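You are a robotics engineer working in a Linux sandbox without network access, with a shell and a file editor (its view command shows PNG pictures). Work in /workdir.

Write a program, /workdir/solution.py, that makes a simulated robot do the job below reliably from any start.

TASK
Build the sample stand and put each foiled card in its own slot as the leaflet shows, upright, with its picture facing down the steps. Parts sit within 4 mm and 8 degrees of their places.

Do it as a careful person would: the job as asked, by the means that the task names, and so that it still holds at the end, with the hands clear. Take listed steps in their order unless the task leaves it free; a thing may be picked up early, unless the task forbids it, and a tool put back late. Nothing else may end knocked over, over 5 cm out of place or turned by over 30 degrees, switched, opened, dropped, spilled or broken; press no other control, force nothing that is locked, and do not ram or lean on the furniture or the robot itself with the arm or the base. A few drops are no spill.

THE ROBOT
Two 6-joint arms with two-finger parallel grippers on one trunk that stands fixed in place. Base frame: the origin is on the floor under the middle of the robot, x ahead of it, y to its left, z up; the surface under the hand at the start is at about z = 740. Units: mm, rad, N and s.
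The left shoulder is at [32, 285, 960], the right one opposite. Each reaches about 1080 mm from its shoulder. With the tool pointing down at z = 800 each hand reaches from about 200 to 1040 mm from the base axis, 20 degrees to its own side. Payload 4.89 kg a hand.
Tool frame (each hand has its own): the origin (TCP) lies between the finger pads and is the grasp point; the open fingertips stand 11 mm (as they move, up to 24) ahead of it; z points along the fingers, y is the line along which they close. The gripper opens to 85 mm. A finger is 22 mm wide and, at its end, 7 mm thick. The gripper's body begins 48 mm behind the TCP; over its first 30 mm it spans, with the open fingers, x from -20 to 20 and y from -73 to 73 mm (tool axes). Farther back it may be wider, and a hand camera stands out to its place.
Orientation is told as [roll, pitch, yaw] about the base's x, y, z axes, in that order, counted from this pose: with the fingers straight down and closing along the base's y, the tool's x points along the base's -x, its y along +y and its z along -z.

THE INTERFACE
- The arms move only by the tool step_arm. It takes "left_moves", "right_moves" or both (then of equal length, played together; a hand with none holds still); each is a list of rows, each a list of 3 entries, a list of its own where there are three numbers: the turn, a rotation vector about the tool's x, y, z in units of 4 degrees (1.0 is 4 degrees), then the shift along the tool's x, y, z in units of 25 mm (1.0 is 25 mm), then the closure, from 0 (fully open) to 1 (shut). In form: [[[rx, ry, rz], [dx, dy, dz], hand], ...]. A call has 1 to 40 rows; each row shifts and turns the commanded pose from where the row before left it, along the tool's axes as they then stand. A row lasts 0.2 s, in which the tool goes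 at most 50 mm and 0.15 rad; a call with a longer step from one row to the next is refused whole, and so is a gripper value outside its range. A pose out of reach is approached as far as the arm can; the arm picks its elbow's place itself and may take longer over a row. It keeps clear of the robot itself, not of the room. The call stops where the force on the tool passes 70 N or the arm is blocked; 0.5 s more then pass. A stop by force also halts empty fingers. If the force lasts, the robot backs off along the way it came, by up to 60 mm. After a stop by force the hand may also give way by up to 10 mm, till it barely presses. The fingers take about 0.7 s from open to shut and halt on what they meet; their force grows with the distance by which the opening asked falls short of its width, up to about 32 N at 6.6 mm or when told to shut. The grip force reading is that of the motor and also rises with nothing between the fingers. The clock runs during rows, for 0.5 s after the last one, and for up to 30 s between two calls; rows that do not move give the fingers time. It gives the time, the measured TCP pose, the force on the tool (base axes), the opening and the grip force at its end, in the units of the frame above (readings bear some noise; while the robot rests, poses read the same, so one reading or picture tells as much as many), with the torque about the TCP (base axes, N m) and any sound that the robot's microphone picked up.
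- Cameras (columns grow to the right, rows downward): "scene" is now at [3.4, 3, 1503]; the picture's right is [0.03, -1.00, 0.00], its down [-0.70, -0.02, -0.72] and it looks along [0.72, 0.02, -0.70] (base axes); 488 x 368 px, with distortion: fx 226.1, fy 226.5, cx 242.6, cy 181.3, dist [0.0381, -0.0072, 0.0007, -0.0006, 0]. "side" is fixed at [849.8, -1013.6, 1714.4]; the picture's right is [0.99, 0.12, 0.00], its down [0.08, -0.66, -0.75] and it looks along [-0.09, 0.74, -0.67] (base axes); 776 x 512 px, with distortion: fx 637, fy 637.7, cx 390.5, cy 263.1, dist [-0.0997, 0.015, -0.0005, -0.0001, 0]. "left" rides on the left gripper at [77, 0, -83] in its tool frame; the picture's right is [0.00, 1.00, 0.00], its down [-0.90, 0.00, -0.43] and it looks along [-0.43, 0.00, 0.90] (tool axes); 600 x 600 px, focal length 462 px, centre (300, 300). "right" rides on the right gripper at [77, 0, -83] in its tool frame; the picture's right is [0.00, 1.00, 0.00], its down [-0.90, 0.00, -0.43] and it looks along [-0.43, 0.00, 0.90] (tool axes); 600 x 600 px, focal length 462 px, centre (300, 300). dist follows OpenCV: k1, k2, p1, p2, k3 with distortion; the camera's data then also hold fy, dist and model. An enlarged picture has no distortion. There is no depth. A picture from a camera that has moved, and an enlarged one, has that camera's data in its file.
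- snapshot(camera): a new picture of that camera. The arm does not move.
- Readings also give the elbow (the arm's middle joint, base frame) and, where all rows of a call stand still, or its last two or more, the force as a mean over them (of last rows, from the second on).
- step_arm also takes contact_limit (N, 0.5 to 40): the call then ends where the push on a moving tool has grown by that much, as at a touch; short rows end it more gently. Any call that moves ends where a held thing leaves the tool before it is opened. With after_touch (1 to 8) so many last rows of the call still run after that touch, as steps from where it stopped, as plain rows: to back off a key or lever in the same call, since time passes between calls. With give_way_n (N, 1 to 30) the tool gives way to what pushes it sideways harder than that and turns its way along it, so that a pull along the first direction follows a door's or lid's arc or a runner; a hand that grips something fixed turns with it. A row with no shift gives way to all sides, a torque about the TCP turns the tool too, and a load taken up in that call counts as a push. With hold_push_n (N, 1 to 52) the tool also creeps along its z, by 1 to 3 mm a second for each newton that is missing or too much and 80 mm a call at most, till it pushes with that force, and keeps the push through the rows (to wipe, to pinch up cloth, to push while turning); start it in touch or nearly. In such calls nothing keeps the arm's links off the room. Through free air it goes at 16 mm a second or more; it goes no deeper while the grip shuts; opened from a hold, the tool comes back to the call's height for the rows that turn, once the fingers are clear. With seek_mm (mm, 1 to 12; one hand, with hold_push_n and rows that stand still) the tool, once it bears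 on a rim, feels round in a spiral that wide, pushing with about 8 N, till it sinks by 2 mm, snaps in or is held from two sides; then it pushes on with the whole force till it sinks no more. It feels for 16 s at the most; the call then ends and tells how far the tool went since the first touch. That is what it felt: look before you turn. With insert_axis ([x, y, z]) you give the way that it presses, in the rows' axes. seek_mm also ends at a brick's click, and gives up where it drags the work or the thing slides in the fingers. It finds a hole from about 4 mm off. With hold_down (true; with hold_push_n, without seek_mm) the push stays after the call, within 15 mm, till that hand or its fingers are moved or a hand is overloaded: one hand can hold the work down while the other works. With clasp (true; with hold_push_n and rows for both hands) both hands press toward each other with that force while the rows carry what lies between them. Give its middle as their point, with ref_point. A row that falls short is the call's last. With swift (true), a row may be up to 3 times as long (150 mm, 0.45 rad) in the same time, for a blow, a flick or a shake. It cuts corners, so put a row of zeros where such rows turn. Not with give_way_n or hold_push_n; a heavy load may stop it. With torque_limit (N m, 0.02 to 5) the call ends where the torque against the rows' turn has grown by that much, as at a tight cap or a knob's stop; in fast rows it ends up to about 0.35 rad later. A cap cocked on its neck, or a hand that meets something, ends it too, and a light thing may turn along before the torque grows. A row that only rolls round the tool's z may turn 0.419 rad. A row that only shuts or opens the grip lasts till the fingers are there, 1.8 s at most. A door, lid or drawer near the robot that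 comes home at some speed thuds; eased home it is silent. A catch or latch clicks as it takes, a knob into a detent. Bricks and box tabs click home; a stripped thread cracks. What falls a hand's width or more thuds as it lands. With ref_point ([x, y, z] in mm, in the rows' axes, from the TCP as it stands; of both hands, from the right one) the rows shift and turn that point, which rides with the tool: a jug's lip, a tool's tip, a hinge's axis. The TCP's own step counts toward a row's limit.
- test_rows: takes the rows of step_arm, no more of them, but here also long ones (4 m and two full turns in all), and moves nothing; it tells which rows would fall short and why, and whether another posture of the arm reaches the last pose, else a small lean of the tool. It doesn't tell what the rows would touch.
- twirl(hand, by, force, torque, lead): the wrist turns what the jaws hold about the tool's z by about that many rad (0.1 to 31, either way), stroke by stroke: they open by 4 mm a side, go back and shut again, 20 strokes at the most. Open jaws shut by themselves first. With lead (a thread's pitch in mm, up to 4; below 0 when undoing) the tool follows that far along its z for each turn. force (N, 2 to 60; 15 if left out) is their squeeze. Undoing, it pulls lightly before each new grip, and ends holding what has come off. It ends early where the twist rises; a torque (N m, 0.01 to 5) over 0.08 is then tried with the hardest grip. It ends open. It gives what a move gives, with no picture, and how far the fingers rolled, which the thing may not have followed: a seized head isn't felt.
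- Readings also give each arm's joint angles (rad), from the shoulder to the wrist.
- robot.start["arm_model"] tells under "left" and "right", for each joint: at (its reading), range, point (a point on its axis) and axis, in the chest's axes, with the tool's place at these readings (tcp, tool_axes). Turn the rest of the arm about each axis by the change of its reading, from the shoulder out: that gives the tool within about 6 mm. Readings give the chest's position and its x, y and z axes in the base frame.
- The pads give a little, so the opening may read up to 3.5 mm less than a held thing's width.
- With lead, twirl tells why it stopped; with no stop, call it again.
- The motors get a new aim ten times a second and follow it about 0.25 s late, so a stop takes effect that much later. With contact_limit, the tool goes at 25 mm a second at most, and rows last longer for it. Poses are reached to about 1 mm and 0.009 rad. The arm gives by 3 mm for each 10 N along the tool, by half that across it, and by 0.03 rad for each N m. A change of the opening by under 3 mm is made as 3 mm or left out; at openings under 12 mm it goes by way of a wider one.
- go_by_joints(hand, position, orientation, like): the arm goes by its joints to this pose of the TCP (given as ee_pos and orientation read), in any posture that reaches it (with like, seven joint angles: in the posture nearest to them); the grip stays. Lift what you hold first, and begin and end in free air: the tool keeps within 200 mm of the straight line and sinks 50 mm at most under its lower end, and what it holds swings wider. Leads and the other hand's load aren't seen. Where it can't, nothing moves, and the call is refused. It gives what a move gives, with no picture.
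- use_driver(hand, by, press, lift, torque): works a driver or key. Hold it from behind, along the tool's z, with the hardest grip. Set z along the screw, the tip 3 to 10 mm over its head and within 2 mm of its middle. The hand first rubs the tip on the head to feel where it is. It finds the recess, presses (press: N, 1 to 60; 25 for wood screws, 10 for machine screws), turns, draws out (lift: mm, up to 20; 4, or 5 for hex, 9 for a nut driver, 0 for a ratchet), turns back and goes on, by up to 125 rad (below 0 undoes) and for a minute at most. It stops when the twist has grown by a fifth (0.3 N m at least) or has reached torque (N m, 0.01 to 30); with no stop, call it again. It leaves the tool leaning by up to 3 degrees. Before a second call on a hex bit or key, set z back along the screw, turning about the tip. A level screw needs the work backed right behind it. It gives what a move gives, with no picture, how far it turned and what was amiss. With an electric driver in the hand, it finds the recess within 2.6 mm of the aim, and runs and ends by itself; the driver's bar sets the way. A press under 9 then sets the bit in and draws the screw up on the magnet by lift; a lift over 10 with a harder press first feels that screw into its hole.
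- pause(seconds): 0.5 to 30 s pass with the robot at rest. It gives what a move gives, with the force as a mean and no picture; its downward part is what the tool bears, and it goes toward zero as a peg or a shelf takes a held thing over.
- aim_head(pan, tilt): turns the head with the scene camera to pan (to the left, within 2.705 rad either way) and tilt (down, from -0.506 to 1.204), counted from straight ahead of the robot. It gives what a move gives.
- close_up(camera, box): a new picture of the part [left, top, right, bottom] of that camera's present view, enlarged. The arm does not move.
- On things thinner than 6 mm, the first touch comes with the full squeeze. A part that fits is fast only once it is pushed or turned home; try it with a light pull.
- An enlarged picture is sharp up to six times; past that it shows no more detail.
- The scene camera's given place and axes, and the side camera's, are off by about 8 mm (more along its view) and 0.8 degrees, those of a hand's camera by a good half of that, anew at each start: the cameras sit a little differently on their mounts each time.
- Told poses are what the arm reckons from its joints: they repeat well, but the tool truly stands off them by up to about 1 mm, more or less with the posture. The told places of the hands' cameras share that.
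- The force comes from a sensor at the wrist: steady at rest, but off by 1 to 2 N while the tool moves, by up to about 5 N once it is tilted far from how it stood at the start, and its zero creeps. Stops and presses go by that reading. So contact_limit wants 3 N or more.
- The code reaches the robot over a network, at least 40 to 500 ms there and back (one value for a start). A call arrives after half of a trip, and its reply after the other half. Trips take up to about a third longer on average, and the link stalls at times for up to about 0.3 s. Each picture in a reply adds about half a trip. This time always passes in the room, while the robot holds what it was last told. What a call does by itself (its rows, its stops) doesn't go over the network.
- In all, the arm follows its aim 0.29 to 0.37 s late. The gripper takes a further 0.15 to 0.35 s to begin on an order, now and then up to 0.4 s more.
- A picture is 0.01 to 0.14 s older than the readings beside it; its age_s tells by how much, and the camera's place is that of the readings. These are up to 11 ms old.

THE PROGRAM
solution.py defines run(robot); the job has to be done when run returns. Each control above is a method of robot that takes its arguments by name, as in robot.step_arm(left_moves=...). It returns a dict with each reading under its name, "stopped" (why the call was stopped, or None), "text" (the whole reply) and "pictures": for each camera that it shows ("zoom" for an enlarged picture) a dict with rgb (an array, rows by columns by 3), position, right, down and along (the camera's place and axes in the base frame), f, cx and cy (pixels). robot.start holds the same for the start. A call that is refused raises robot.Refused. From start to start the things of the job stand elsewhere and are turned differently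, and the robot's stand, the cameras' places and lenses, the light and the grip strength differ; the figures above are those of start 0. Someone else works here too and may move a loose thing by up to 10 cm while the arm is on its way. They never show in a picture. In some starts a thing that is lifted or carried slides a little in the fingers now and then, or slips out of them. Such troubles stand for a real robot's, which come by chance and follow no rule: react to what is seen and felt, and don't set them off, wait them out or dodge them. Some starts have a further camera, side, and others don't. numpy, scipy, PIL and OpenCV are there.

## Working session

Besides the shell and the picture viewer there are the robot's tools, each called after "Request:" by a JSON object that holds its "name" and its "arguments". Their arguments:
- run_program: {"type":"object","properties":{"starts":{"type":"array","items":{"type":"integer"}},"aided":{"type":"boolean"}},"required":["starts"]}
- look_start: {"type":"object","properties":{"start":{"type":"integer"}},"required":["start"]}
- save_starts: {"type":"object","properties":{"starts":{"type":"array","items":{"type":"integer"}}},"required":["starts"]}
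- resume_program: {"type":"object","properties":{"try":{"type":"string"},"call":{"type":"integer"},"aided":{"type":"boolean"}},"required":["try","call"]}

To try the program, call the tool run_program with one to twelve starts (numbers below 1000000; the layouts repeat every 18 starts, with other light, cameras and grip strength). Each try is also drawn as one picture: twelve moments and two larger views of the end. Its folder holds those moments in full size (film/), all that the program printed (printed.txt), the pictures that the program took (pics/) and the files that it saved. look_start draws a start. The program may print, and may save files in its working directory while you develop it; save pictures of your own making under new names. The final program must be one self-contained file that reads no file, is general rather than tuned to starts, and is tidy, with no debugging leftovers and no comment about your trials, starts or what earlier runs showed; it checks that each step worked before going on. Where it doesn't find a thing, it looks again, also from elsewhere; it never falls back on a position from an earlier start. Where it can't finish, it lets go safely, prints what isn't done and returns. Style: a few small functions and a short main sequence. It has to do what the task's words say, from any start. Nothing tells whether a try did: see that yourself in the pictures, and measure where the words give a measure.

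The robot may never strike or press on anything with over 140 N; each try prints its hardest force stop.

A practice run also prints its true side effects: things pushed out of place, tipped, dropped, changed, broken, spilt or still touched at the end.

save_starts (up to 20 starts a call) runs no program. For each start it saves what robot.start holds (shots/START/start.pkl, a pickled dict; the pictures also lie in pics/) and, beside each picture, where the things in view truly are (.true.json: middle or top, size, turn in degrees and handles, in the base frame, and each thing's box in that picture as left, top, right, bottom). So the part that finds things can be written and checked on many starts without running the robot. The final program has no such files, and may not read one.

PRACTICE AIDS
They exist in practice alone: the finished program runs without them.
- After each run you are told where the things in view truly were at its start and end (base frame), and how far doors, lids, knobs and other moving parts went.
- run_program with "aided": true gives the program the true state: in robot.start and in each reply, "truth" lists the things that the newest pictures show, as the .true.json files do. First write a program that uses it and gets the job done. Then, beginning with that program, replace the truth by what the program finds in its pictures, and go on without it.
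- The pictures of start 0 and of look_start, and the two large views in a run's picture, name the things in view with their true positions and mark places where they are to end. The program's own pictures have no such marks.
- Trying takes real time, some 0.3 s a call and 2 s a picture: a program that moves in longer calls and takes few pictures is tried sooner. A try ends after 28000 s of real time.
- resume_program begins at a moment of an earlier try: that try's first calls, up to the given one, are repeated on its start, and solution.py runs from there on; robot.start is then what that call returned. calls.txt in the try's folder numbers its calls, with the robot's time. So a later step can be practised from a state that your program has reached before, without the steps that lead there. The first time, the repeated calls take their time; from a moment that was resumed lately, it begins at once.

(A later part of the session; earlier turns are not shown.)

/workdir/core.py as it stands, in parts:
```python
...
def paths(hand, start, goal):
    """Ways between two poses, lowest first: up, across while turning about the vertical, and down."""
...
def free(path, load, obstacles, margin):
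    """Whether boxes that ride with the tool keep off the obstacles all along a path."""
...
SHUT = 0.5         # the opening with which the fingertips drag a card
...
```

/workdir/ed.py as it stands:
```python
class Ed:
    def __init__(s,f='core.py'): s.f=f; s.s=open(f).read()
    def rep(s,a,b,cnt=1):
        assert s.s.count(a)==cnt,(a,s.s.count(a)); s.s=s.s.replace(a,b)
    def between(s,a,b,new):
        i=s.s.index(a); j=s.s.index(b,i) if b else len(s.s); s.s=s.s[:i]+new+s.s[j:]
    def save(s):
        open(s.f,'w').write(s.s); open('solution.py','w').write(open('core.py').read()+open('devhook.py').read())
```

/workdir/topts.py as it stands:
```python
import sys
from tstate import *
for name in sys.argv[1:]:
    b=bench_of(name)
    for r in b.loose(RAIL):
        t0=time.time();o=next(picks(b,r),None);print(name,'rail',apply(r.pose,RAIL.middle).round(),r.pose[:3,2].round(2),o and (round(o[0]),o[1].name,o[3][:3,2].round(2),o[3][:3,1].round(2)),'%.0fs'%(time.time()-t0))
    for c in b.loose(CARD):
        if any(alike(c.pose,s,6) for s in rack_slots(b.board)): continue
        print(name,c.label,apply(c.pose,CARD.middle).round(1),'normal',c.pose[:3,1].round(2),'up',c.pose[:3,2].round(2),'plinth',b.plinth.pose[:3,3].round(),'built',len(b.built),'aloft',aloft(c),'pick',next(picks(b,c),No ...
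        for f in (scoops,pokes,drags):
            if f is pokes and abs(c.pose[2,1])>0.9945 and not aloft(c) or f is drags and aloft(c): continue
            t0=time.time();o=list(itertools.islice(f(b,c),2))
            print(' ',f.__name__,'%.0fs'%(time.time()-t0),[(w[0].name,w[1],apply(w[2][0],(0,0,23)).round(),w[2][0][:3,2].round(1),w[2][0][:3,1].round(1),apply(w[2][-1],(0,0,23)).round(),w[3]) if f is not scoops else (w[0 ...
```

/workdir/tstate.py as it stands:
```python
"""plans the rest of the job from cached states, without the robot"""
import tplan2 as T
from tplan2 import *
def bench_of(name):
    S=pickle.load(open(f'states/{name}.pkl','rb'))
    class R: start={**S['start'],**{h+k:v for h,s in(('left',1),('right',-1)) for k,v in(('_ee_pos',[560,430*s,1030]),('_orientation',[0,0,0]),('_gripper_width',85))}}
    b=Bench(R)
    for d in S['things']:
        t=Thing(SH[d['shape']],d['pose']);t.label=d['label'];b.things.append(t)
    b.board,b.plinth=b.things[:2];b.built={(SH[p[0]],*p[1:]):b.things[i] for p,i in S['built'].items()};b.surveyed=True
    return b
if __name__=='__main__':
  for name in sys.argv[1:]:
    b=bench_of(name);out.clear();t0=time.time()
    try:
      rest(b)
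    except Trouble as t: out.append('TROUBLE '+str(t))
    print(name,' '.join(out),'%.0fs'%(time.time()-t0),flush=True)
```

Request:
{"name": "resume_program", "arguments": {"try": "048_start4016", "call": 462}}

```text
start 4016: the program ran to its end; ended at 1308 s after 145 calls; force stops 0; side effects: none; picture: runs/050_start4016/film.png
truly, at the start (base frame, mm): stepped cheek middle [770.0, 305.0, 798.0], turned -90.0 degrees; stepped cheek middle [936.0, 305.0, 798.0], turned -90.0 degrees; card rail middle [853.0, 240.0, 761.0], turned 0.0 degrees; flower sample middle [803.0, -333.0, 789.0], turned -90.0 degrees; star sample middle [903.0, -247.0, 789.0], turned -90.0 degrees; wreath sample middle [753.0, -247.0, 789.0], turned -90.0 degrees; card rail middle [804.0, 183.0, 761.0], turned -2.0 degrees; star sample middle [853.0, -333.0, 789.0], turned -90.0 degrees; wreath sample middle [953.0, -247.0, 789.0], turned -90.0 degrees; flower sample middle [753.0, -333.0, 789.0], turned -90.0 degrees; card rail middle [853.0, 130.0, 761.0], turned 0.0 degrees; wreath sample middle [853.0, -247.0, 789.0], turned -90.0 degrees; flower sample middle [803.0, -247.0, 789.0], turned -90.0 degrees; star sample middle [903.0, -333.0, 789.0], turned -90.0 degrees
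truly, at the end (base frame, mm): stepped cheek middle [863.0, -150.0, 806.0], turned -90.0 degrees; stepped cheek middle [863.0, 60.0, 806.0], turned -90.0 degrees; card rail middle [906.0, -45.0, 851.0], turned -90.0 degrees; flower sample middle [818.0, 19.0, 833.0], turned -90.0 degrees; star sample middle [818.0, -44.0, 833.0], turned -90.0 degrees; wreath sample middle [818.0, -108.0, 833.0], turned -90.0 degrees; card rail middle [818.0, -45.0, 799.0], turned -90.0 degrees; star sample middle [863.0, 18.0, 859.0], turned -89.0 degrees; wreath sample middle [863.0, -45.0, 859.0], turned -89.0 degrees; flower sample middle [861.0, -109.0, 859.0], turned -90.0 degrees; card rail middle [863.0, -46.0, 825.0], turned 90.0 degrees; wreath sample middle [906.0, 19.0, 885.0], turned -90.0 degrees; flower sample middle [809.0, -226.0, 765.0], turned -32.0 degrees; star sample middle [903.0, -333.0, 789.0], turned -90.0 degrees; folded blue t-shirt middle [874.0, 475.0, 771.0], turned -89.0 degrees; folded blue t-shirt middle [873.0, 466.0, 750.0], turned -91.0 degrees
e want [-44. -39.] tool [-45. -38.] card [-14. -13.] up [-0.46 -0.89] share 0.87 False
   #134 STOP stopped in row 13 (right hand): touch
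DRAG push 4 stride 40 limit None want [-30.  24.] tool [-30.  24.] card [-14.  12.] up [-0.44 -0.9 ] share 0.87 False
   #140 STOP stopped in row 14 (right hand): touch
DRAG push 4 stride 40 limit None want [94. 12.] tool [94. 12.] card [30.  7.] up [-0.53 -0.85] share 0.84 False
The stand is built and all nine cards are in their slots.



                                                                                                                                                                                                                                                                                                                                                                                                                                                                                                                                                                                                                                                                                                                                                                                                                                                                                                                                                                                                                                                                                                                                                                                                                                                                                                                                                                                                                                                                                                                                                                                                                                                                                                                                                                                                                                                                                                                                                                                                                                                                                
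cpu 14.0 calls 146
```

```bash
cd /workdir; grep -E "DRAG|Setback|Error" runs/050_start4016/printed.txt | cut -c1-210 | head -70
```

```text
DRAG push 4 stride 20 limit None want [-12. -50.] tool [-12. -50.] card [ -4. -19.] up [-0.02 -1.  ] share 1.00 False
DRAG push 4 stride 20 limit None want [-106.  -31.] tool [-106.  -31.] card [-18.  -6.] up [-0.04 -1.  ] share 1.00 False
DRAG push 4 stride 20 limit None want [-88.  25.] tool [-89.  25.] card [-22.   8.] up [-0. -1.] share 1.00 False
DRAG push 4 stride 20 limit None want [44. 18.] tool [43. 17.] card [14.  5.] up [-0.02 -1.  ] share 0.90 False
DRAG push 8 stride 20 limit None want [ 18. -38.] tool [ 18. -37.] card [  7. -13.] up [-0.02 -1.  ] share 0.97 False
DRAG push 8 stride 20 limit None want [-87. -25.] tool [-87. -24.] card [-49. -16.] up [-0.16 -0.99] share 0.88 False
DRAG push 8 stride 20 limit None want [-38.  41.] tool [-37.  40.] card [-17.  19.] up [-0.14 -0.99] share 0.85 False
DRAG push 8 stride 20 limit None want [89. 22.] tool [89. 21.] card [24.  4.] up [-0.11 -0.99] share 0.83 False
DRAG push 12 stride 20 limit None want [ 53. -32.] tool [ 51. -31.] card [ 30. -16.] up [-0.06 -1.  ] share 0.94 False
DRAG push 12 stride 20 limit None want [-75. -16.] tool [-71. -16.] card [-48. -11.] up [-0.19 -0.98] share 0.83 False
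DRAG push 12 stride 20 limit None want [-27.  46.] tool [-24.  44.] card [-17.  31.] up [-0.19 -0.98] share 0.90 False
DRAG push 12 stride 20 limit None want [100.  14.] tool [99. 15.] card [65. 13.] up [-0.32 -0.95] share 0.87 False
DRAG push 4 stride 6 limit 20 want [ 23. -49.] tool [ 24. -49.] card [ 12. -18.] up [-0.31 -0.95] share 0.92 False
DRAG push 4 stride 6 limit 20 want [-87. -31.] tool [-87. -31.] card [-40. -16.] up [-0.37 -0.93] share 0.92 False
DRAG push 4 stride 6 limit 20 want [-47.  35.] tool [-46.  35.] card [-23.  19.] up [-0.33 -0.94] share 0.91 False
DRAG push 4 stride 6 limit 20 want [86. 16.] tool [86. 15.] card [26.  5.] up [-0.36 -0.93] share 0.83 False
DRAG push 8 stride 40 limit None want [ 49. -40.] tool [ 47. -39.] card [ 20. -14.] up [-0.35 -0.94] share 0.87 False
DRAG push 8 stride 40 limit None want [-69. -26.] tool [-67. -25.] card [-32. -12.] up [-0.44 -0.9 ] share 0.91 False
DRAG push 8 stride 40 limit None want [-37.  36.] tool [-36.  35.] card [-19.  21.] up [-0.41 -0.91] share 0.88 False
DRAG push 8 stride 40 limit None want [91. 15.] tool [91. 15.] card [22.  6.] up [-0.46 -0.89] share 0.82 False
DRAG push 4 stride 40 limit None want [ 57. -41.] tool [ 57. -41.] card [ 3. -2.] up [-0.45 -0.89] share 0.77 False
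DRAG push 4 stride 40 limit None want [-44. -39.] tool [-45. -38.] card [-14. -13.] up [-0.46 -0.89] share 0.87 False
DRAG push 4 stride 40 limit None want [-30.  24.] tool [-30.  24.] card [-14.  12.] up [-0.44 -0.9 ] share 0.87 False
DRAG push 4 stride 40 limit None want [94. 12.] tool [94. 12.] card [30.  7.] up [-0.53 -0.85] share 0.84 False
```

```bash
cd /workdir && cat > e3.py <<'E'
from ed import Ed
e=Ed()
e.rep('''            lowest = list(itertools.islice(paths(hand, start, goal), 3))
            for path in lowest[::-1]:   # sideways first, lest its edge run square into a slot
                if free(path, load, others, 0):
                    yield hand, SHUT, path, 12 if abs(lying[2, 1]) > 0.99 else 4
''','''            for path in itertools.islice(paths(hand, start, goal), 3):
                if free(path, load, others, 0):
                    yield hand, SHUT, path, 16 if abs(lying[2, 1]) > 0.99 else 4
''')
e.rep('contact_limit=6 + 1.2 * push','contact_limit=6 + 1.5 * push')
e.rep('front, lanes, lying = -149,','front, lanes, lying = -152,')
e.rep('front, lanes, lying = -114,','front, lanes, lying = -117,')
e.save()
E
python3 e3.py; sed -i 's/o=list(itertools.islice(f(b,c),2))/o=list(itertools.islice(f(b,c),1))/' topts.py;  python3 topts.py 048_start4018_{211,240,321,352} 048_start4021_{247,343,415} 048_start4024_{200,362} 2>&1 | sed 's/array//g; s/[()]//g; s/  */ /g; s/plinth.*built/built/' | cut -c1-200
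```

```text
048_start4018_211 'black', 'wreath' [703. -27.7 779.9] normal [-1. 0.01 -0. ] up [ 0.01 1. -0.01] built 7 aloft False pick True
 scoops 0s []
 pokes 0s ['right', 30, [702., -28., 803.], [ 0., -0., -1.], [1., 0., 0.], [721., -63., 803.], 0]
 drags 0s ['right', 0.5, [703., -28., 783.], [ 0., 0., -1.], [0., 1., 0.], [651., -28., 783.], 4]
048_start4018_240 'black', 'wreath' [660.4 -58.8 753. ] normal [ 0.02 -0.01 -1. ] up [-0.52 -0.85 -0. ] built 7 aloft False pick False
 scoops 0s ['right', [-0.5 , 0. , -0.87], [ 0.8 , 0.43, -0.42]]
 drags 0s ['right', 0.5, [660., -59., 756.], [ 0., 0., -1.], [0., 1., 0.], [651., -59., 756.], 16]
048_start4018_321 'black', 'wreath' [660.3 -58.6 753.1] normal [ 0.01 -0. -1. ] up [-0.52 -0.85 -0. ] built 8 aloft False pick False
 scoops 0s ['right', [-0.5 , 0. , -0.87], [ 0.8 , 0.43, -0.42]]
 drags 0s ['right', 0.5, [660., -59., 756.], [ 0., 0., -1.], [0., 1., 0.], [651., -59., 756.], 16]
048_start4018_321 'cream', 'wreath' [ 869.4 -147.1 765.8] normal [-0.01 0.01 -1. ] up [-1. 0. 0.01] built 8 aloft False pick False
 scoops 0s []
 drags 1s []
048_start4018_321 'blue', 'flower' [835.3 -54.2 854.6] normal [-0.51 0.02 0.86] up [0.86 0. 0.51] built 8 aloft True pick False
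 scoops 0s ['right', [0.5 , 0. , 0.87], [ 0.87, 0.31, -0.39]]
 pokes 0s ['right', 30, [887., -74., 874.], [ 0.4, 0. , -0.9], [ 0., -1., 0.], [727., -73., 874.], 0]
048_start4018_352 'black', 'star' [810.8 118.6 859.7] normal [-1. 0. -0.06] up [-0.06 0.01 1. ] built 7 aloft True pick True
 scoops 0s []
 pokes 0s ['left', 30, [789., 102., 893.], [ 0., -0., -1.], [0.2, 1. , 0. ], [814., 99., 893.], 0]
048_start4018_352 'black', 'wreath' [660. -58.4 753.4] normal [ 0.02 -0.01 -1. ] up [-0.52 -0.85 -0. ] built 7 aloft False pick False
 scoops 0s ['right', [-0.5 , 0. , -0.87], [ 0.8 , 0.43, -0.42]]
 drags 0s ['right', 0.5, [660., -58., 756.], [ 0., 0., -1.], [0., 1., 0.], [651., -58., 756.], 16]
048_start4018_352 'cream', 'wreath' [ 868.9 -147.1 766.3] normal [-0.02 0.01 -1. ] up [-1. -0. 0.02] built 7 aloft False pick False
 scoops 0s []
 drags 1s []
048_start4018_352 'blue', 'flower' [834.7 -54.1 854.1] normal [-0.51 0.01 0.86] up [0.86 0. 0.51] built 7 aloft True pick False
 scoops 0s ['right', [0.5 , 0. , 0.87], [ 0.87, 0.31, -0.39]]
 pokes 0s ['right', 30, [887., -74., 873.], [ 0.4, 0. , -0.9], [ 0., -1., 0.], [727., -73., 873.], 0]
048_start4018_352 'blue', 'wreath' [735.8 -23.8 786.1] normal [-0.71 0.02 0.7 ] up [0.62 0.5 0.61] built 7 aloft False pick False
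 scoops 0s []
 pokes 0s ['right', 8, [781., -10., 812.], [ 0., -0., -1.], [0.8, 0.6, 0. ], [718., -40., 812.], 0]
 drags 0s ['right', 0.5, [736., -24., 789.], [ 0., 0., -1.], [0., 1., 0.], [651., -24., 789.], 4]
048_start4021_247 'black', 'star' [ 803.8 -126.2 836. ] normal [-0.45 0.03 0.89] up [ 0.89 -0.01 0.45] built 8 aloft True pick False
 scoops 0s []
 pokes 0s ['right', 8, [ 821., -174., 842.], [ 0., -0., -1.], [0., 1., 0.], [824., -14., 842.], 0]
048_start4021_343 'cream', 'star' [ 797.9 -152.9 834.3] normal [ 0.64 0. -0.77] up [ 0.76 -0.16 0.63] built 11 aloft True pick False
 scoops 0s []
 pokes 2s ['right', 30, [ 807., -203., 844.], [ 0.1, 0.4, -0.9], [ 1. , -0.1, 0. ], [ 812., -163., 844.], 0]
048_start4021_343 'black', 'star' [ 800.1 -125.5 833. ] normal [-0.64 0. 0.77] up [0.77 0. 0.64] built 11 aloft True pick False
 scoops 0s []
 pokes 1s ['right', 30, [815., -78., 846.], [ 0. , 0.4, -0.9], [ 1., -0., 0.], [ 815., -103., 846.], 0]
048_start4021_415 'black', 'star' [ 797.8 -124.3 833.1] normal [-0.6 0.02 0.8 ] up [ 0.8 -0.03 0.6 ] built 10 aloft True pick False
 scoops 0s []
 pokes 6s ['right', 30, [815., -77., 845.], [ 0. , 0.4, -0.9], [ 1., -0., 0.], [ 739., -218., 845.], 0]
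048_start4021_415 'cream', 'star' [ 764.1 -184.2 764.7] normal [ 0. 0.42 -0.91] up [-1. -0. -0.] built 10 aloft False pick False
 scoops 0s []
 pokes 1s ['right', 8, [ 822., -185., 760.], [-0. , 0.4, -0.9], [1., 0., 0.], [ 722., -185., 760.], 0]
 drags 0s ['right', 0.5, [ 764., -184., 768.], [ 0., 0., -1.], [-1., 0., 0.], [ 651., -184., 768.], 4]
048_start4024_200 'cream', 'flower' [ 838.8 -369.1 797.7] normal [-0.85 0.02 0.52] up [ 0.52 -0.01 0.85] built 5 aloft False pick False
 scoops 0s []
 pokes 0s ['right', 30, [ 878., -390., 825.], [ 0., -0., -1.], [0., 1., 0.], [ 838., -389., 825.], 0]
 drags 1s []
048_start4024_362 'cream', 'flower' [ 838.6 -368.8 797.8] normal [-0.85 0.02 0.52] up [ 0.52 -0.01 0.85] built 11 aloft False pick False
 scoops 0s []
 pokes 0s ['right', 30, [ 878., -389., 825.], [ 0., -0., -1.], [0., 1., 0.], [ 778., -388., 825.], 0]
 drags 0s ['right', 0.5, [ 839., -369., 767.], [ 0., 0., -1.], [0., 1., 0.], [ 736., -341., 767.], 16]
048_start4024_362 'cream', 'star' [ 938.8 -305.9 767.1] normal [ 0.03 -0. 1. ] up [-0. -1. -0.] built 11 aloft False pick False
 scoops 0s []
 drags 2s []
```

```bash
cd /workdir && cp core.py core_v12.py && wc -l core.py && sed -n 1,520p core.py
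```

```text
1515 core.py
"""Builds the stepped sample stand and fills it with the nine foiled cards.

Lengths are in mm, angles in degrees, poses are 4 x 4 matrices. A part's own frame has its origin in
the middle of its underside, x along its length, y across it (the way the fingers close) and z up.
"""
import functools
import itertools
from collections import Counter

import cv2
import numpy as np
from numpy.linalg import inv, norm
from scipy.ndimage import gaussian_filter, gaussian_filter1d, maximum_filter1d, median_filter
from scipy.optimize import linear_sum_assignment
from scipy.spatial import cKDTree
from scipy.spatial.transform import Rotation

# The leaflet's arrangement: rows from the lowest step up, each from left to right as seen from the front.
LEAFLET = ((("cream", "flower"), ("blue", "star"), ("black", "wreath")),
           (("black", "star"), ("cream", "wreath"), ("blue", "flower")),
           (("blue", "wreath"), ("black", "flower"), ("cream", "star")))
TABLE_Z = 740.0
GROOVE, PEG, SLOT = 10.0, 11.0, 12.0     # how deep a cheek, a rail and a card go in
TOUCH = 3.5                              # the force (N) that counts as a touch
LIFT = 35.0                              # takes a part clear of its socket
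STEPS = ((-44, 30), (0, 56), (44, 82))   # a cheek's pegs: place along it, height of the tread
PEG_SPAN, SLOT_PITCH = 105.0, 64.0
RACK = (0, -265)                         # the middle of the card rack on the board
RACK_SLOTS = [(x, y) for y in (-222, -308) for x in (-100, -50, 0, 50, 100)]


class Trouble(Exception):
    """A step did not work out."""


# ---------------------------------------------------------------- geometry

def shift(x=0.0, y=0.0, z=0.0):
    pose = np.eye(4)
    pose[:3, 3] = x, y, z
    return pose


def turn(x=0.0, y=0.0, z=0.0):
    pose = np.eye(4)
    pose[:3, :3] = Rotation.from_rotvec([x, y, z], degrees=True).as_matrix()
    return pose


def apply(pose, points):
    return np.asarray(points, float) @ pose[:3, :3].T + pose[:3, 3]


def spin_of(pose):
    return Rotation.from_matrix(pose[:3, :3]).as_rotvec(degrees=True)


def heading(direction):
    return np.degrees(np.arctan2(direction[1], direction[0]))


def frame(origin, y, z):
    """A pose from its origin, the direction of its y axis and roughly that of its z axis."""
    axes = np.array([np.cross(y, z), y, np.cross(np.cross(y, z), y)])
    pose = shift(*origin)
    pose[:3, :3] = axes.T / norm(axes, axis=1)
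    return pose


def apart(a, b):
    """Distance and angle between two poses."""
    return norm(a[:3, 3] - b[:3, 3]), norm(spin_of(inv(a) @ b))


def alike(a, b, distance):
    """Whether two poses are within this distance and turned about the same way."""
    return np.less(apart(a, b), (distance, 20)).all()


def solids(placed):
    """Centres, axes and half sizes of the boxes in a list of (pose, boxes)."""
    return (np.vstack([apply(pose, boxes.mean(1)) for pose, boxes in placed]),
            np.vstack([np.tile(pose[:3, :3].T, (len(boxes), 1, 1)) for pose, boxes in placed]),
            np.vstack([(boxes[:, 1] - boxes[:, 0]) / 2 for _, boxes in placed]))


def gap(first, second):
    """A lower bound of the distance between two sets of solids, by separating axes."""
    (centre_a, axes_a, half_a), (centre_b, axes_b, half_b) = first, second
    a, b = np.broadcast_arrays(axes_a[:, None], axes_b[None])
    axes = np.concatenate([a, b, np.cross(a[:, :, :, None], b[:, :, None]).reshape(*a.shape[:2], 9, 3) + 1e-9], 2)
    axes /= norm(axes, axis=3, keepdims=True)
    spans = (abs(axes @ a.swapaxes(2, 3)) @ half_a[:, None, :, None]
             + abs(axes @ b.swapaxes(2, 3)) @ half_b[None, :, :, None])
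    return (abs(axes @ (centre_b[None] - centre_a[:, None])[..., None]) - spans).max(2).min()


def entries(eye, rays, blockers):
    """For each solid and each ray from the eye, after how many of its lengths the ray enters; infinite if never."""
    result = []
    for centre, axes, half in zip(*blockers):
        origin, ray = axes @ (eye - centre), axes @ rays.T + 1e-9
        near, far = (0.05 - half - origin)[:, None] / ray, (half - 0.05 - origin)[:, None] / ray
        enter, leave = np.minimum(near, far).max(0), np.maximum(near, far).min(0)
        result.append(np.where((enter < leave) & (leave > 0), enter, np.inf))
    return np.array(result)


def hidden(points, eye, blockers):
    """Which of the points lie behind one of the solids, seen from the eye."""
    return entries(eye, points - eye, blockers).min(0) < 1


# ---------------------------------------------------------------- models of the parts and the gripper

def box(x, y, length, width, bottom, top):
    return (x - length / 2, y - width / 2, bottom), (x + length / 2, y + width / 2, top)


def loop(corners):
    return list(zip(corners, corners[1:] + corners[:1]))


def rectangle(x, y, length, width, z):
    return loop([(x + i * length / 2, y + j * width / 2, z) for i, j in ((-1, -1), (1, -1), (1, 1), (-1, 1))])


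def circle(x, radius, z):
    return loop([(x + radius * np.cos(a), radius * np.sin(a), z) for a in np.arange(10) * np.pi / 5])


def prism(profile, width):
    near, far = ([(x, y, z) for x, z in profile] for y in (-width / 2, width / 2))
    return loop(near) + loop(far) + list(zip(near, far))


def block(length, width, height):
    return prism([(-length / 2, 0), (length / 2, 0), (length / 2, height), (-length / 2, height)], width)


class Shape:
    """Boxes that fill a thing, and points along its edges with the edges' directions."""

    def __init__(self, name, boxes, edges, spacing=2.5):
        self.name, self.boxes = name, np.array(boxes, float)
        self.size = np.ptp(self.boxes.reshape(-1, 3), axis=0)
        self.middle = np.array([0, 0, self.size[2] / 2])
        points, tangents = [], []
        for a, b in np.array(edges, float):
            count = max(2, round(norm(b - a) / spacing))
            points += [a + (b - a) * (i + 1) / (count + 1) for i in range(count)]
            tangents += [(b - a) / norm(b - a)] * count
        self.points, self.tangents = np.array(points), np.array(tangents)

    def filling(self, spacing=9):
        """A grid of points inside the shape, counted from its middle."""
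        counts = np.maximum(np.rint(self.size / spacing), 1).astype(int)
        points = ((np.indices(counts).reshape(3, -1).T + 0.5) / counts - 0.5) * self.size
        inside = abs((points + self.middle)[:, None] - self.boxes.mean(1)) < np.ptp(self.boxes, axis=1) / 2
        return points[inside.all(2).any(1)]


BOARD = Shape("board", [box(0, 0, 320, 720, 0, 12), box(*RACK, 250, 160, 12, 24)],
              rectangle(0, 0, 320, 720, 12), 8)
PLINTH = Shape("plinth", [box(0, 0, 156, 250, 0, 18)],
               block(156, 250, 18) + [e for y in (-PEG_SPAN, PEG_SPAN) for e in rectangle(0, y, 133.5, 13.5, 18)], 4)
CHEEK = Shape("cheek", [box(x / 2 + 22, 0, 88 - x, 12, 0, z) for x, z in STEPS]
              + [box(x, 0, 7, 7, z, z + 11) for x, z in STEPS],
              prism([(-66, 0), (66, 0), (66, 82), (22, 82), (22, 56), (-22, 56), (-22, 30), (-66, 30)], 12))
RAIL = Shape("rail", [box(0, 0, 234, 20, 0, 18)],
             block(234, 20, 18) + circle(-PEG_SPAN, 3.85, 18) + circle(PEG_SPAN, 3.85, 18)
             + [e for i in (-1, 0, 1) for e in rectangle(i * SLOT_PITCH, 0, 56.2, 3.3, 18)])
CARD = Shape("card", [box(0, 0, 55, 2, 0, 75)],
             block(55, 2, 75) + [((-20, 1, z), (20, 1, z)) for z in (18.6, 20.8)])   # with the foiled underline
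OPEN_PADS = Shape("pads", [box(0, 0, 1, 1, -70, -69)],
                  [((11.5, s * y, -22), (11.5, s * y, 4)) for s in (-1, 1) for y in (44.15, 49.25)]
                  + [((-5.5, s * 42.6, 9.75), (6.5, s * 42.6, 9.75)) for s in (-1, 1)], 0.6)
TABLE = np.array([box(1000, 0, 1000, 2000, TABLE_Z - 50, TABLE_Z)])
DEPTH = {CHEEK: GROOVE, RAIL: PEG, CARD: SLOT}
SAG = {CHEEK: 12, RAIL: 0, CARD: 30}   # room for a carried part to slide down in the fingers
APPROACH = {CHEEK: 64, RAIL: 24, CARD: 62}   # how far the fingers back off to be clear of a part
SEEN = {CHEEK: 0.5, RAIL: 0.62, CARD: 0.38}   # the least share of its edges by which a part counts as seen
SEEN_HELD = {CHEEK: 0.35, RAIL: 0.6, CARD: 0.45}
FLIPS = {CARD: [turn(), turn(z=180), turn(y=180), turn(x=180)], RAIL: [turn(x=a) for a in (0, 90, 180, 270)]}
PLACES = ([(CHEEK, side) for side in (-1, 1)] + [(RAIL, step) for step in range(3)]
          + [(CARD, step, slot) for step in range(3) for slot in range(3)])
DOWN = turn(y=180)
HAND_CAMERA = shift(77, 0, -83) @ turn(y=-25.5) @ turn(z=90)


def fingertip(opening):
    """How far the fingertips stand ahead of the TCP."""
    return np.sqrt(57.5 ** 2 - (opening / 2 - 5.6) ** 2) - 33.5


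def gripper_boxes(opening):
    """The gripper in its tool frame: exact pads, and the rest with a margin."""
    tip, inner = fingertip(opening), opening / 2
    boxes = [box(0, 0, 84, 84, -260, -72), box(0, 0, 44, 138 + opening / 6, -100, -46),
             box(70, 0, 66, 34, -125, -76), box(-50, 0, 30, 40, -140, -90)]
    for side in (-1, 1):
        boxes += [box(0, side * (inner + 3.5), 22, 7, tip - 36, tip),
                  box(0, side * (inner + 10), 18, 8, tip - 36, tip - 10),
                  box(0, side * (inner + 11), 40, 20, tip - 50, tip - 35),
                  box(0, side * (inner + 21), 44, 36, -50, tip - 45)]
    return np.array(boxes)


def gripper(*openings):
    """The gripper at these openings as a load: a list of (pose in the tool frame, boxes)."""
    return [(np.eye(4), gripper_boxes(opening)) for opening in set(openings)]


class Thing:
    """A part or a camera's mount. While a hand holds it, its pose counts in that hand's tool frame."""

    def __init__(self, shape, pose, holder=None, label=None):
        self.shape, self.pose, self.holder = shape, pose, holder
        self.pivot = np.eye(4)     # the frame in which it is likely to move
        self.label = label         # a card's colour and motif
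        self.origin = pose         # where it was picked up
        self.grasped = None        # how it lay in the fingers then

    def moved(self, pose, change):
        return pose @ self.pivot @ change @ inv(self.pivot)

    def world(self, view=None):
        if self.holder is None:
            return self.pose
        return (view.tools[self.holder] if view else self.holder.pose) @ self.pose


# ---------------------------------------------------------------- pictures

class View:
    """A picture, the camera that took it, and how the hands stood."""

    def __init__(self, picture, base, mount, hands):
        self.rgb = picture["rgb"][..., :3].astype(np.float32)
        self.image = 16 * np.sqrt(self.rgb + 5)
        self.focal, self.centre = picture["f"], np.array([picture["cx"], picture["cy"]]) - 0.5
        self.base, self.mount = base, mount
        self.outdated = None   # a thing that may have shifted since
        self.tools = {hand: hand.pose for hand in hands}
        self.grippers = [(hand.pose, gripper_boxes(hand.opening)) for hand in hands]

    @property
    def camera(self):
        return self.base @ self.mount.pose

    def project(self, points):
        local = apply(inv(self.camera), points)
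        return local[..., :2] / np.maximum(local[..., 2:], 1) * self.focal + self.centre

    def contains(self, pixels, margin=3):
        return ((pixels > margin) & (pixels < np.array(self.rgb.shape[1::-1]) - 1 - margin)).all(-1)

    def rays(self):
        """The lines of sight through every third pixel of every third row, in the base frame."""
        rows, columns = np.mgrid[1:self.rgb.shape[0]:3, 1:self.rgb.shape[1]:3]
        flat = (np.dstack([columns, rows]) - self.centre) / self.focal
        return np.dstack([flat, np.ones(rows.shape)]) @ self.camera[:3, :3].T

    def blockers(self, things):
        """Whatever may hide an edge; the box round the camera itself does not."""
        own = [(pose, boxes[~((abs(apply(inv(pose), self.camera[:3, 3]) - boxes.mean(1))
                               < np.ptp(boxes, axis=1) / 2 + 8).all(1))]) for pose, boxes in self.grippers]
        return solids([(t.world(self), t.shape.boxes) for t in things] + own)


def sample(image, pixels):
    pixels = np.clip(pixels, -9, 9999).astype(np.float32)
    return cv2.remap(image, pixels[..., 0], pixels[..., 1], cv2.INTER_LINEAR)


def edge_lines(view, thing, chosen=slice(None)):
    """Where a thing's edge points should be in a view: in space, in pixels, and the normals there."""
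    pose, shape = thing.world(view), thing.shape
    points = apply(pose, shape.points[chosen])
    pixels = view.project(points)
    along = view.project(points + 0.1 * shape.tangents[chosen] @ pose[:3, :3].T) - pixels
    return points, pixels, along[:, ::-1] * (1, -1) / (norm(along, axis=1, keepdims=True) + 1e-9)


def clear_edges(view, things):
    """For each thing, its edge points that are in sight and not crowded by another edge; of a card, the outline counts."""
    points, pixels, normals = (np.vstack(part) for part in zip(*(edge_lines(view, t) for t in things)))
    owner = np.repeat(np.arange(len(things)), [len(t.shape.points) for t in things])
    pads, card, stale = np.array([(t.shape is OPEN_PADS, t.shape is CARD, t is view.outdated) for t in things])[owner].T
    good = view.contains(pixels) & ~stale
    good[good] = pads[good] | ~hidden(points[good], view.camera[:3, 3], view.blockers(things))
    middles = view.project([apply(t.world(view), t.shape.boxes[0].mean(0)) for t in things])
    outward = abs(((pixels - middles[owner]) * normals).sum(1))
    pairs = np.flatnonzero(good)[cKDTree(pixels[good]).query_pairs(8, output_type="ndarray")]
    i, j = np.vstack([pairs, pairs[:, ::-1]]).T
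    across = abs(((pixels[i] - pixels[j]) * normals[i]).sum(1))
    crowded = (abs((normals[i] * normals[j]).sum(1)) > 0.97) & (across > 0.9) & (across < 2.8)
    good[i[crowded & ~(card[i] & (owner[i] == owner[j]) & (outward[i] > outward[j]))]] = False
    return {thing: np.flatnonzero(good[owner == k]) for k, thing in enumerate(things)}


def rarity(normals):
    """Weights for edge points that give each direction of edge about the same say."""
    return 1 / (15 + (abs(normals @ normals.T) > 0.85).sum(1))


def best_slide(strength, offsets, normals, reach):
    """How far each edge moves under the shift in the picture that lays the most edges on strong ones."""
    answer = maximum_filter1d(strength / (strength + 8), 3 + 2 * int(reach / 8), axis=1)
    steps = np.linspace(-reach, reach, 2 * int(min(reach, 20)) + 3)
    slides = np.array([s for s in itertools.product(steps, steps) if np.hypot(*s) <= reach])
    columns = np.rint((slides @ normals.T - offsets[0]) / (offsets[1] - offsets[0])).astype(int)
    scores = answer[np.arange(len(normals)), columns] @ rarity(normals) * (1 - 0.12 * norm(slides, axis=1) / reach)
    return normals @ slides[scores.argmax()]


def match_edges(view, thing, chosen, reach):
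    """The picture's edges within reach (mm) of the model's: which points have one, where, its normal and strength."""
    points, pixels, normals = edge_lines(view, thing, chosen)
    reach = max(reach * view.focal / np.median(norm(points - view.camera[:3, 3], axis=1)), 1.0)
    offsets = np.arange(-np.ceil(reach) - 5, np.ceil(reach) + 5.1, 0.5)
    across = pixels[:, None] + normals[:, None] * offsets[:, None]
    profile = sum(sample(view.image, across + k * normals[:, None, ::-1] * (1, -1)) for k in (-1, 0, 1)) / 3
    strength = 2 * norm(gaussian_filter1d(profile, 1.3, axis=1, order=1), axis=2) * view.contains(across)
    expected = best_slide(strength, offsets, normals, reach) if reach > 2.5 else np.zeros(len(pixels))
    left, peak, right = strength[:, :-2], strength[:, 1:-1], strength[:, 2:]
    gate = max(1.5, reach / 5)
    worth = peak * np.exp(-0.5 * ((offsets[1:-1] - expected[:, None]) / gate) ** 2)
    worth *= (peak >= left) & (peak > right) & (left * right > 0)
    pick = np.arange(len(pixels)), worth.argmax(1)
    bend = np.minimum(left[pick] - 2 * peak[pick] + right[pick], -1e-6)
    found = offsets[1:-1][pick[1]] + 0.25 * (left[pick] - right[pick]) / bend
    good = worth[pick] > 2.5
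    return chosen[good], (pixels + normals * found[:, None])[good], normals[good], peak[pick][good], gate


def edge_terms(view, thing, match, loose):
    """The misses of matched edges in pixels, and how they change as each of the loose things moves."""
    chosen, found, normals = match[:3]
    to_camera = inv(view.camera) @ thing.world(view)
    local = apply(to_camera, thing.shape.points[chosen])
    flat = local[:, :2] / local[:, 2:]
    misses = ((flat * view.focal + view.centre - found) * normals).sum(1)
    slope = np.c_[normals, -(normals * flat).sum(1)] * view.focal / local[:, 2:]
    changes = np.zeros((len(chosen), len(loose), 6))
    for k, item in enumerate(loose):
        if item is thing:
            own, arms = slope @ (to_camera @ thing.pivot)[:3, :3], apply(inv(thing.pivot), thing.shape.points[chosen])
            changes[:, k] = np.c_[own, np.radians(np.cross(arms, own))]
        elif item is view.mount:
            changes[:, k] = -np.c_[slope, np.radians(np.cross(local, slope))]
    return misses, changes.reshape(len(chosen), 6 * len(loose))


def fit(views, things, loose, anchors=(), reaches=(4, 1.5, 0)):
    """Moves the loose things and mounts until the models' edges lie on those in the views.

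    loose gives each one's doubt along and about its own axes; anchors are matched but stay as they are.
    Returns for each matched thing the share of its visible edges that the views bear out.
    """
    stiffness = np.ravel(list(loose.values())) ** -2.0
    first, state = [item.pose for item in loose], np.zeros(len(stiffness))
    matched = [item for item in (*loose, *anchors) if item.shape]
    for reach in reaches:
        sight = {view: clear_edges(view, things) for view in views}
        matches = [(view, t, match_edges(view, t, sight[view][t], reach))
                   for view in views for t in matched if len(sight[view][t]) > 8]
        for slack in (4, 2, 1, 1, 1):
            normal, pull = np.diag(stiffness), stiffness * state
            for view, thing, match in matches:
                misses, changes = edge_terms(view, thing, match, loose)
                weights = 0.5 / (1 + (misses / (slack * match[4] / 3)) ** 2)
                normal, pull = normal + changes.T * weights @ changes, pull + changes.T @ (weights * misses)
            state = state - np.linalg.solve(normal, pull)
            for item, pose, change in zip(loose, first, state.reshape(-1, 6)):
                item.pose = item.moved(pose, shift(*change[:3]) @ turn(*change[3:]))
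    hits, totals = dict.fromkeys(matched, 0), dict.fromkeys(matched, 0)
    for view, thing, match in matches:
        chosen = sight[view][thing]
        weights = rarity(edge_lines(view, thing, chosen)[2])
        borne_out = (abs(edge_terms(view, thing, match, loose)[0]) < 1) * np.clip(match[3] / 6 - 0.5, 0, 1)
        hits[thing] += weights[np.isin(chosen, match[0])] @ borne_out
        totals[thing] += weights.sum()
    return {t: hits[t] / max(0.8, totals[t]) for t in matched}


def around(step):
    return [shift(x, y) for x in (0, -step, step) for y in (0, -step, step)]


def search(views, things, loose, changes, reaches=(8, 3, 1.5, 0)):
    """Fits once for each change to the first loose thing's starting pose; keeps the best fit and returns its share."""
    thing, first, results = next(iter(loose)), [item.pose for item in loose], []
    for change in changes:
        thing.pose = thing.moved(first[0], change)
        share = fit(views, things, loose, reaches=reaches)[thing]
        results.append((share - 0.03 * bool(results), [item.pose for item in loose]))
        for item, pose in zip(loose, first):
            item.pose = pose
    share, poses = max(results, key=lambda result: result[0])
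    for item, pose in zip(loose, poses):
        item.pose = pose
    return share


# ---------------------------------------------------------------- finding things

CHANCE = np.random.default_rng(0)
SURROUNDS = np.array([190, 390])   # how far from the board's middle parts are looked for
CELL = 2.0
GRID = np.stack(np.meshgrid(np.arange(480, 1160, CELL), np.arange(-560, 560, CELL), indexing="ij"), -1)


def warmth(rgb):
    return (rgb[..., 0] - rgb[..., 2]) / (rgb[..., 0] + rgb[..., 2] + 1)


def slab(mask, shape, z):
    """A slab of that shape, laid where the mask best fills its rim and leaves its surroundings free."""
    size, found = mask.shape[::-1], []
    for yaw in np.arange(-45, 45, 1.5):
        warp = cv2.getRotationMatrix2D((size[0] / 2, size[1] / 2), yaw, 1)
        turned = cv2.warpAffine(mask.astype(np.float32), warp, size, flags=cv2.WARP_INVERSE_MAP)
        inner, edge, outer = (cv2.boxFilter(turned, -1, np.rint((shape.size[1::-1] + rim) / CELL).astype(int) | 1,
                                            normalize=False) for rim in (-40, 0, 40))
        _, score, _, at = cv2.minMaxLoc((2 * edge - inner - outer) * CELL ** 2 / (40 * shape.size[:2].sum()))
        found.append((score, yaw, (warp @ (*at, 1))[::-1] * CELL + GRID[0, 0]))
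    score, yaw, place = max(found, key=lambda each: each[0])
    if score < 0.3:
        raise Trouble(f"the {shape.name} is not in sight")
    return Thing(shape, shift(*place, z) @ turn(z=yaw))


def find_board_and_plinth(view):
    """The board is the warm patch on the table, the plinth the grey one on the board."""
    rgb = sample(view.rgb, view.project(np.dstack([GRID, np.full(GRID.shape[:2], TABLE_Z + 20)])))
    rgb = cv2.GaussianBlur(rgb, (0, 0), 1.5)
    warm, green = warmth(rgb), rgb[..., 1]
    grey = np.median(warm[green > 60])
    wood = (warm > grey + 0.14) & (green > 50)
    pale = (warm < grey + 0.06) & (green > 0.55 * np.median(green[wood]))
    return [slab(wood, BOARD, TABLE_Z), slab(pale, PLINTH, TABLE_Z + 12)]


# Warmth, rosiness and brightness as tones() measures them, counted from those of the board.
TONES = {"wood": (-0.1, 0.36, -0.35), "black": (-0.37, 0.28, -0.45), "blue": (-1.0, 0.44, -0.28), "cream": (-0.23, 0.08, 0)}


def tones(rgb):
    return np.log(rgb + 8.0) @ np.array([[1, 2, 0], [0, -4, 0.35], [-1, 2, 0]])


def evidence(view, things, colour):
    """A coarse picture of the known things' distance, and of whether a pixel has this colour (1) or theirs (-1)."""
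    rays = view.rays()
    seen = tones(cv2.medianBlur(view.rgb.astype(np.uint8), 5)[1::3, 1::3]).reshape(-1, 3)
    depths = entries(view.camera[:3, 3], rays.reshape(-1, 3), view.blockers(things))
    front = np.where(np.isfinite(depths.min(0)), depths.argmin(0), -1)
    usual, sought = seen.copy(), np.median(seen[(front == 0) | (front == 1)], axis=0) + TONES[colour]
    for solid in np.unique(front):
        usual[front == solid] = np.median(seen[front == solid], axis=0)
    votes = np.clip((np.minimum(norm(seen - usual, axis=1), 0.4) - norm(seen - sought, axis=1)) / 0.15, -1, 1)
    votes *= np.clip(norm(usual - sought, axis=1) / 0.1 - 1.5, 0, 1) * np.where(front < 0, 0.25, 1)
    return np.c_[np.minimum(depths.min(0), 2000), votes].reshape(*rays.shape[:2], 2).astype(np.float32)


def votes_for(view, picture, points):
    """The evidence at points that nothing known hides."""
    depth, votes = np.moveaxis(sample(picture, (view.project(points) - 1) / 3), -1, 0)
    return votes * ((points - view.camera[:3, 3]) @ view.camera[:3, 2] < depth + 5)


def coverage(pictures, shape, centres, spins):
    """For each of these poses of a shape, the evidence summed over its outlines in all views."""
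    axes, total = spins.as_matrix(), 0
    points = centres[:, None] + shape.filling() @ axes.swapaxes(1, 2)
    for view, picture in pictures.items():
        sight = centres - view.camera[:3, 3]
        area = abs(sight[:, None] @ axes)[:, 0] @ (1 / shape.size) / norm(sight, axis=1)
        total += area * votes_for(view, picture, points).mean(1)
    return total


def proposals(views, things, shape, colour):
    """Distinct poses, best first, in which a shape covers its colour in the views; they are bred from random ones."""
    pictures, brood = {view: evidence(view, things, colour) for view in views}, 40
    places = apply(things[0].pose, CHANCE.uniform((*-SURROUNDS, 5), (*SURROUNDS, 180), (500, 400, 3)))
    votes = np.array([votes_for(view, picture, places) for view, picture in pictures.items()])
    support = np.minimum(votes, 2 * votes).sum(0)
    places = places.reshape(-1, 3)[np.argsort(-support.ravel())]
    centres = places[np.sort(np.unique(places[:9000] // 25, axis=0, return_index=True)[1])[:120]]
    spins = Rotation.random(len(centres), CHANCE)
    for scale in (90, 45, *np.geomspace(25, 1.2, 26)):
        steps, turns = CHANCE.normal(0, 1, (2, len(centres), brood, 3)) * np.reshape((min(scale, 15), scale), (2, 1, 1, 1))
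        turns[:, 1:7] += np.vstack([90 * np.eye(3), 180 * np.eye(3)])
        steps[:, 0] = turns[:, 0] = 0
        spins = spins[np.arange(len(centres)).repeat(brood)] * Rotation.from_rotvec(turns.reshape(-1, 3), degrees=True)
        centres = (centres[:, None] + steps).reshape(-1, 3)
        scores = coverage(pictures, shape, centres, spins)
        best = scores.reshape(-1, brood).argmax(1) + np.arange(0, len(scores), brood)
        best = best[np.argsort(-scores[best])][:max(25, int(0.9 * len(best)))]
        centres, spins = centres[best], spins[best]
    return [shift(*centre) @ turn(*spins[k].as_rotvec(degrees=True)) @ shift(*-shape.middle)
            for k, centre in enumerate(centres) if (norm(centres[:k] - centre, axis=1) > 7).all()]


def face(views, thing, things, points):
    """The colours at points on a thing's face, from the view that shows it best, and which of them it shows."""
    points, faces = apply(thing.pose, points), []
    for view in views:
        pixels = view.project(points)
        seen = ~hidden(points.reshape(-1, 3), view.camera[:3, 3], view.blockers(things)).reshape(points.shape[:2])
        size = cv2.contourArea(pixels[[0, 0, -1, -1], [0, -1, -1, 0]].astype(np.float32))
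        seen &= view.contains(pixels) & (size > 0.3 * seen.size)
        faces.append((seen.mean() ** 6 * size, sample(view.rgb, pixels) / np.percentile(view.rgb[..., 1], 70), seen))
    return max(faces, key=lambda each: each[0])[1:]


def agreement(values, pattern, seen):
    """Above 0 where what is seen of a face follows a pattern, below 0 where it does not."""
```

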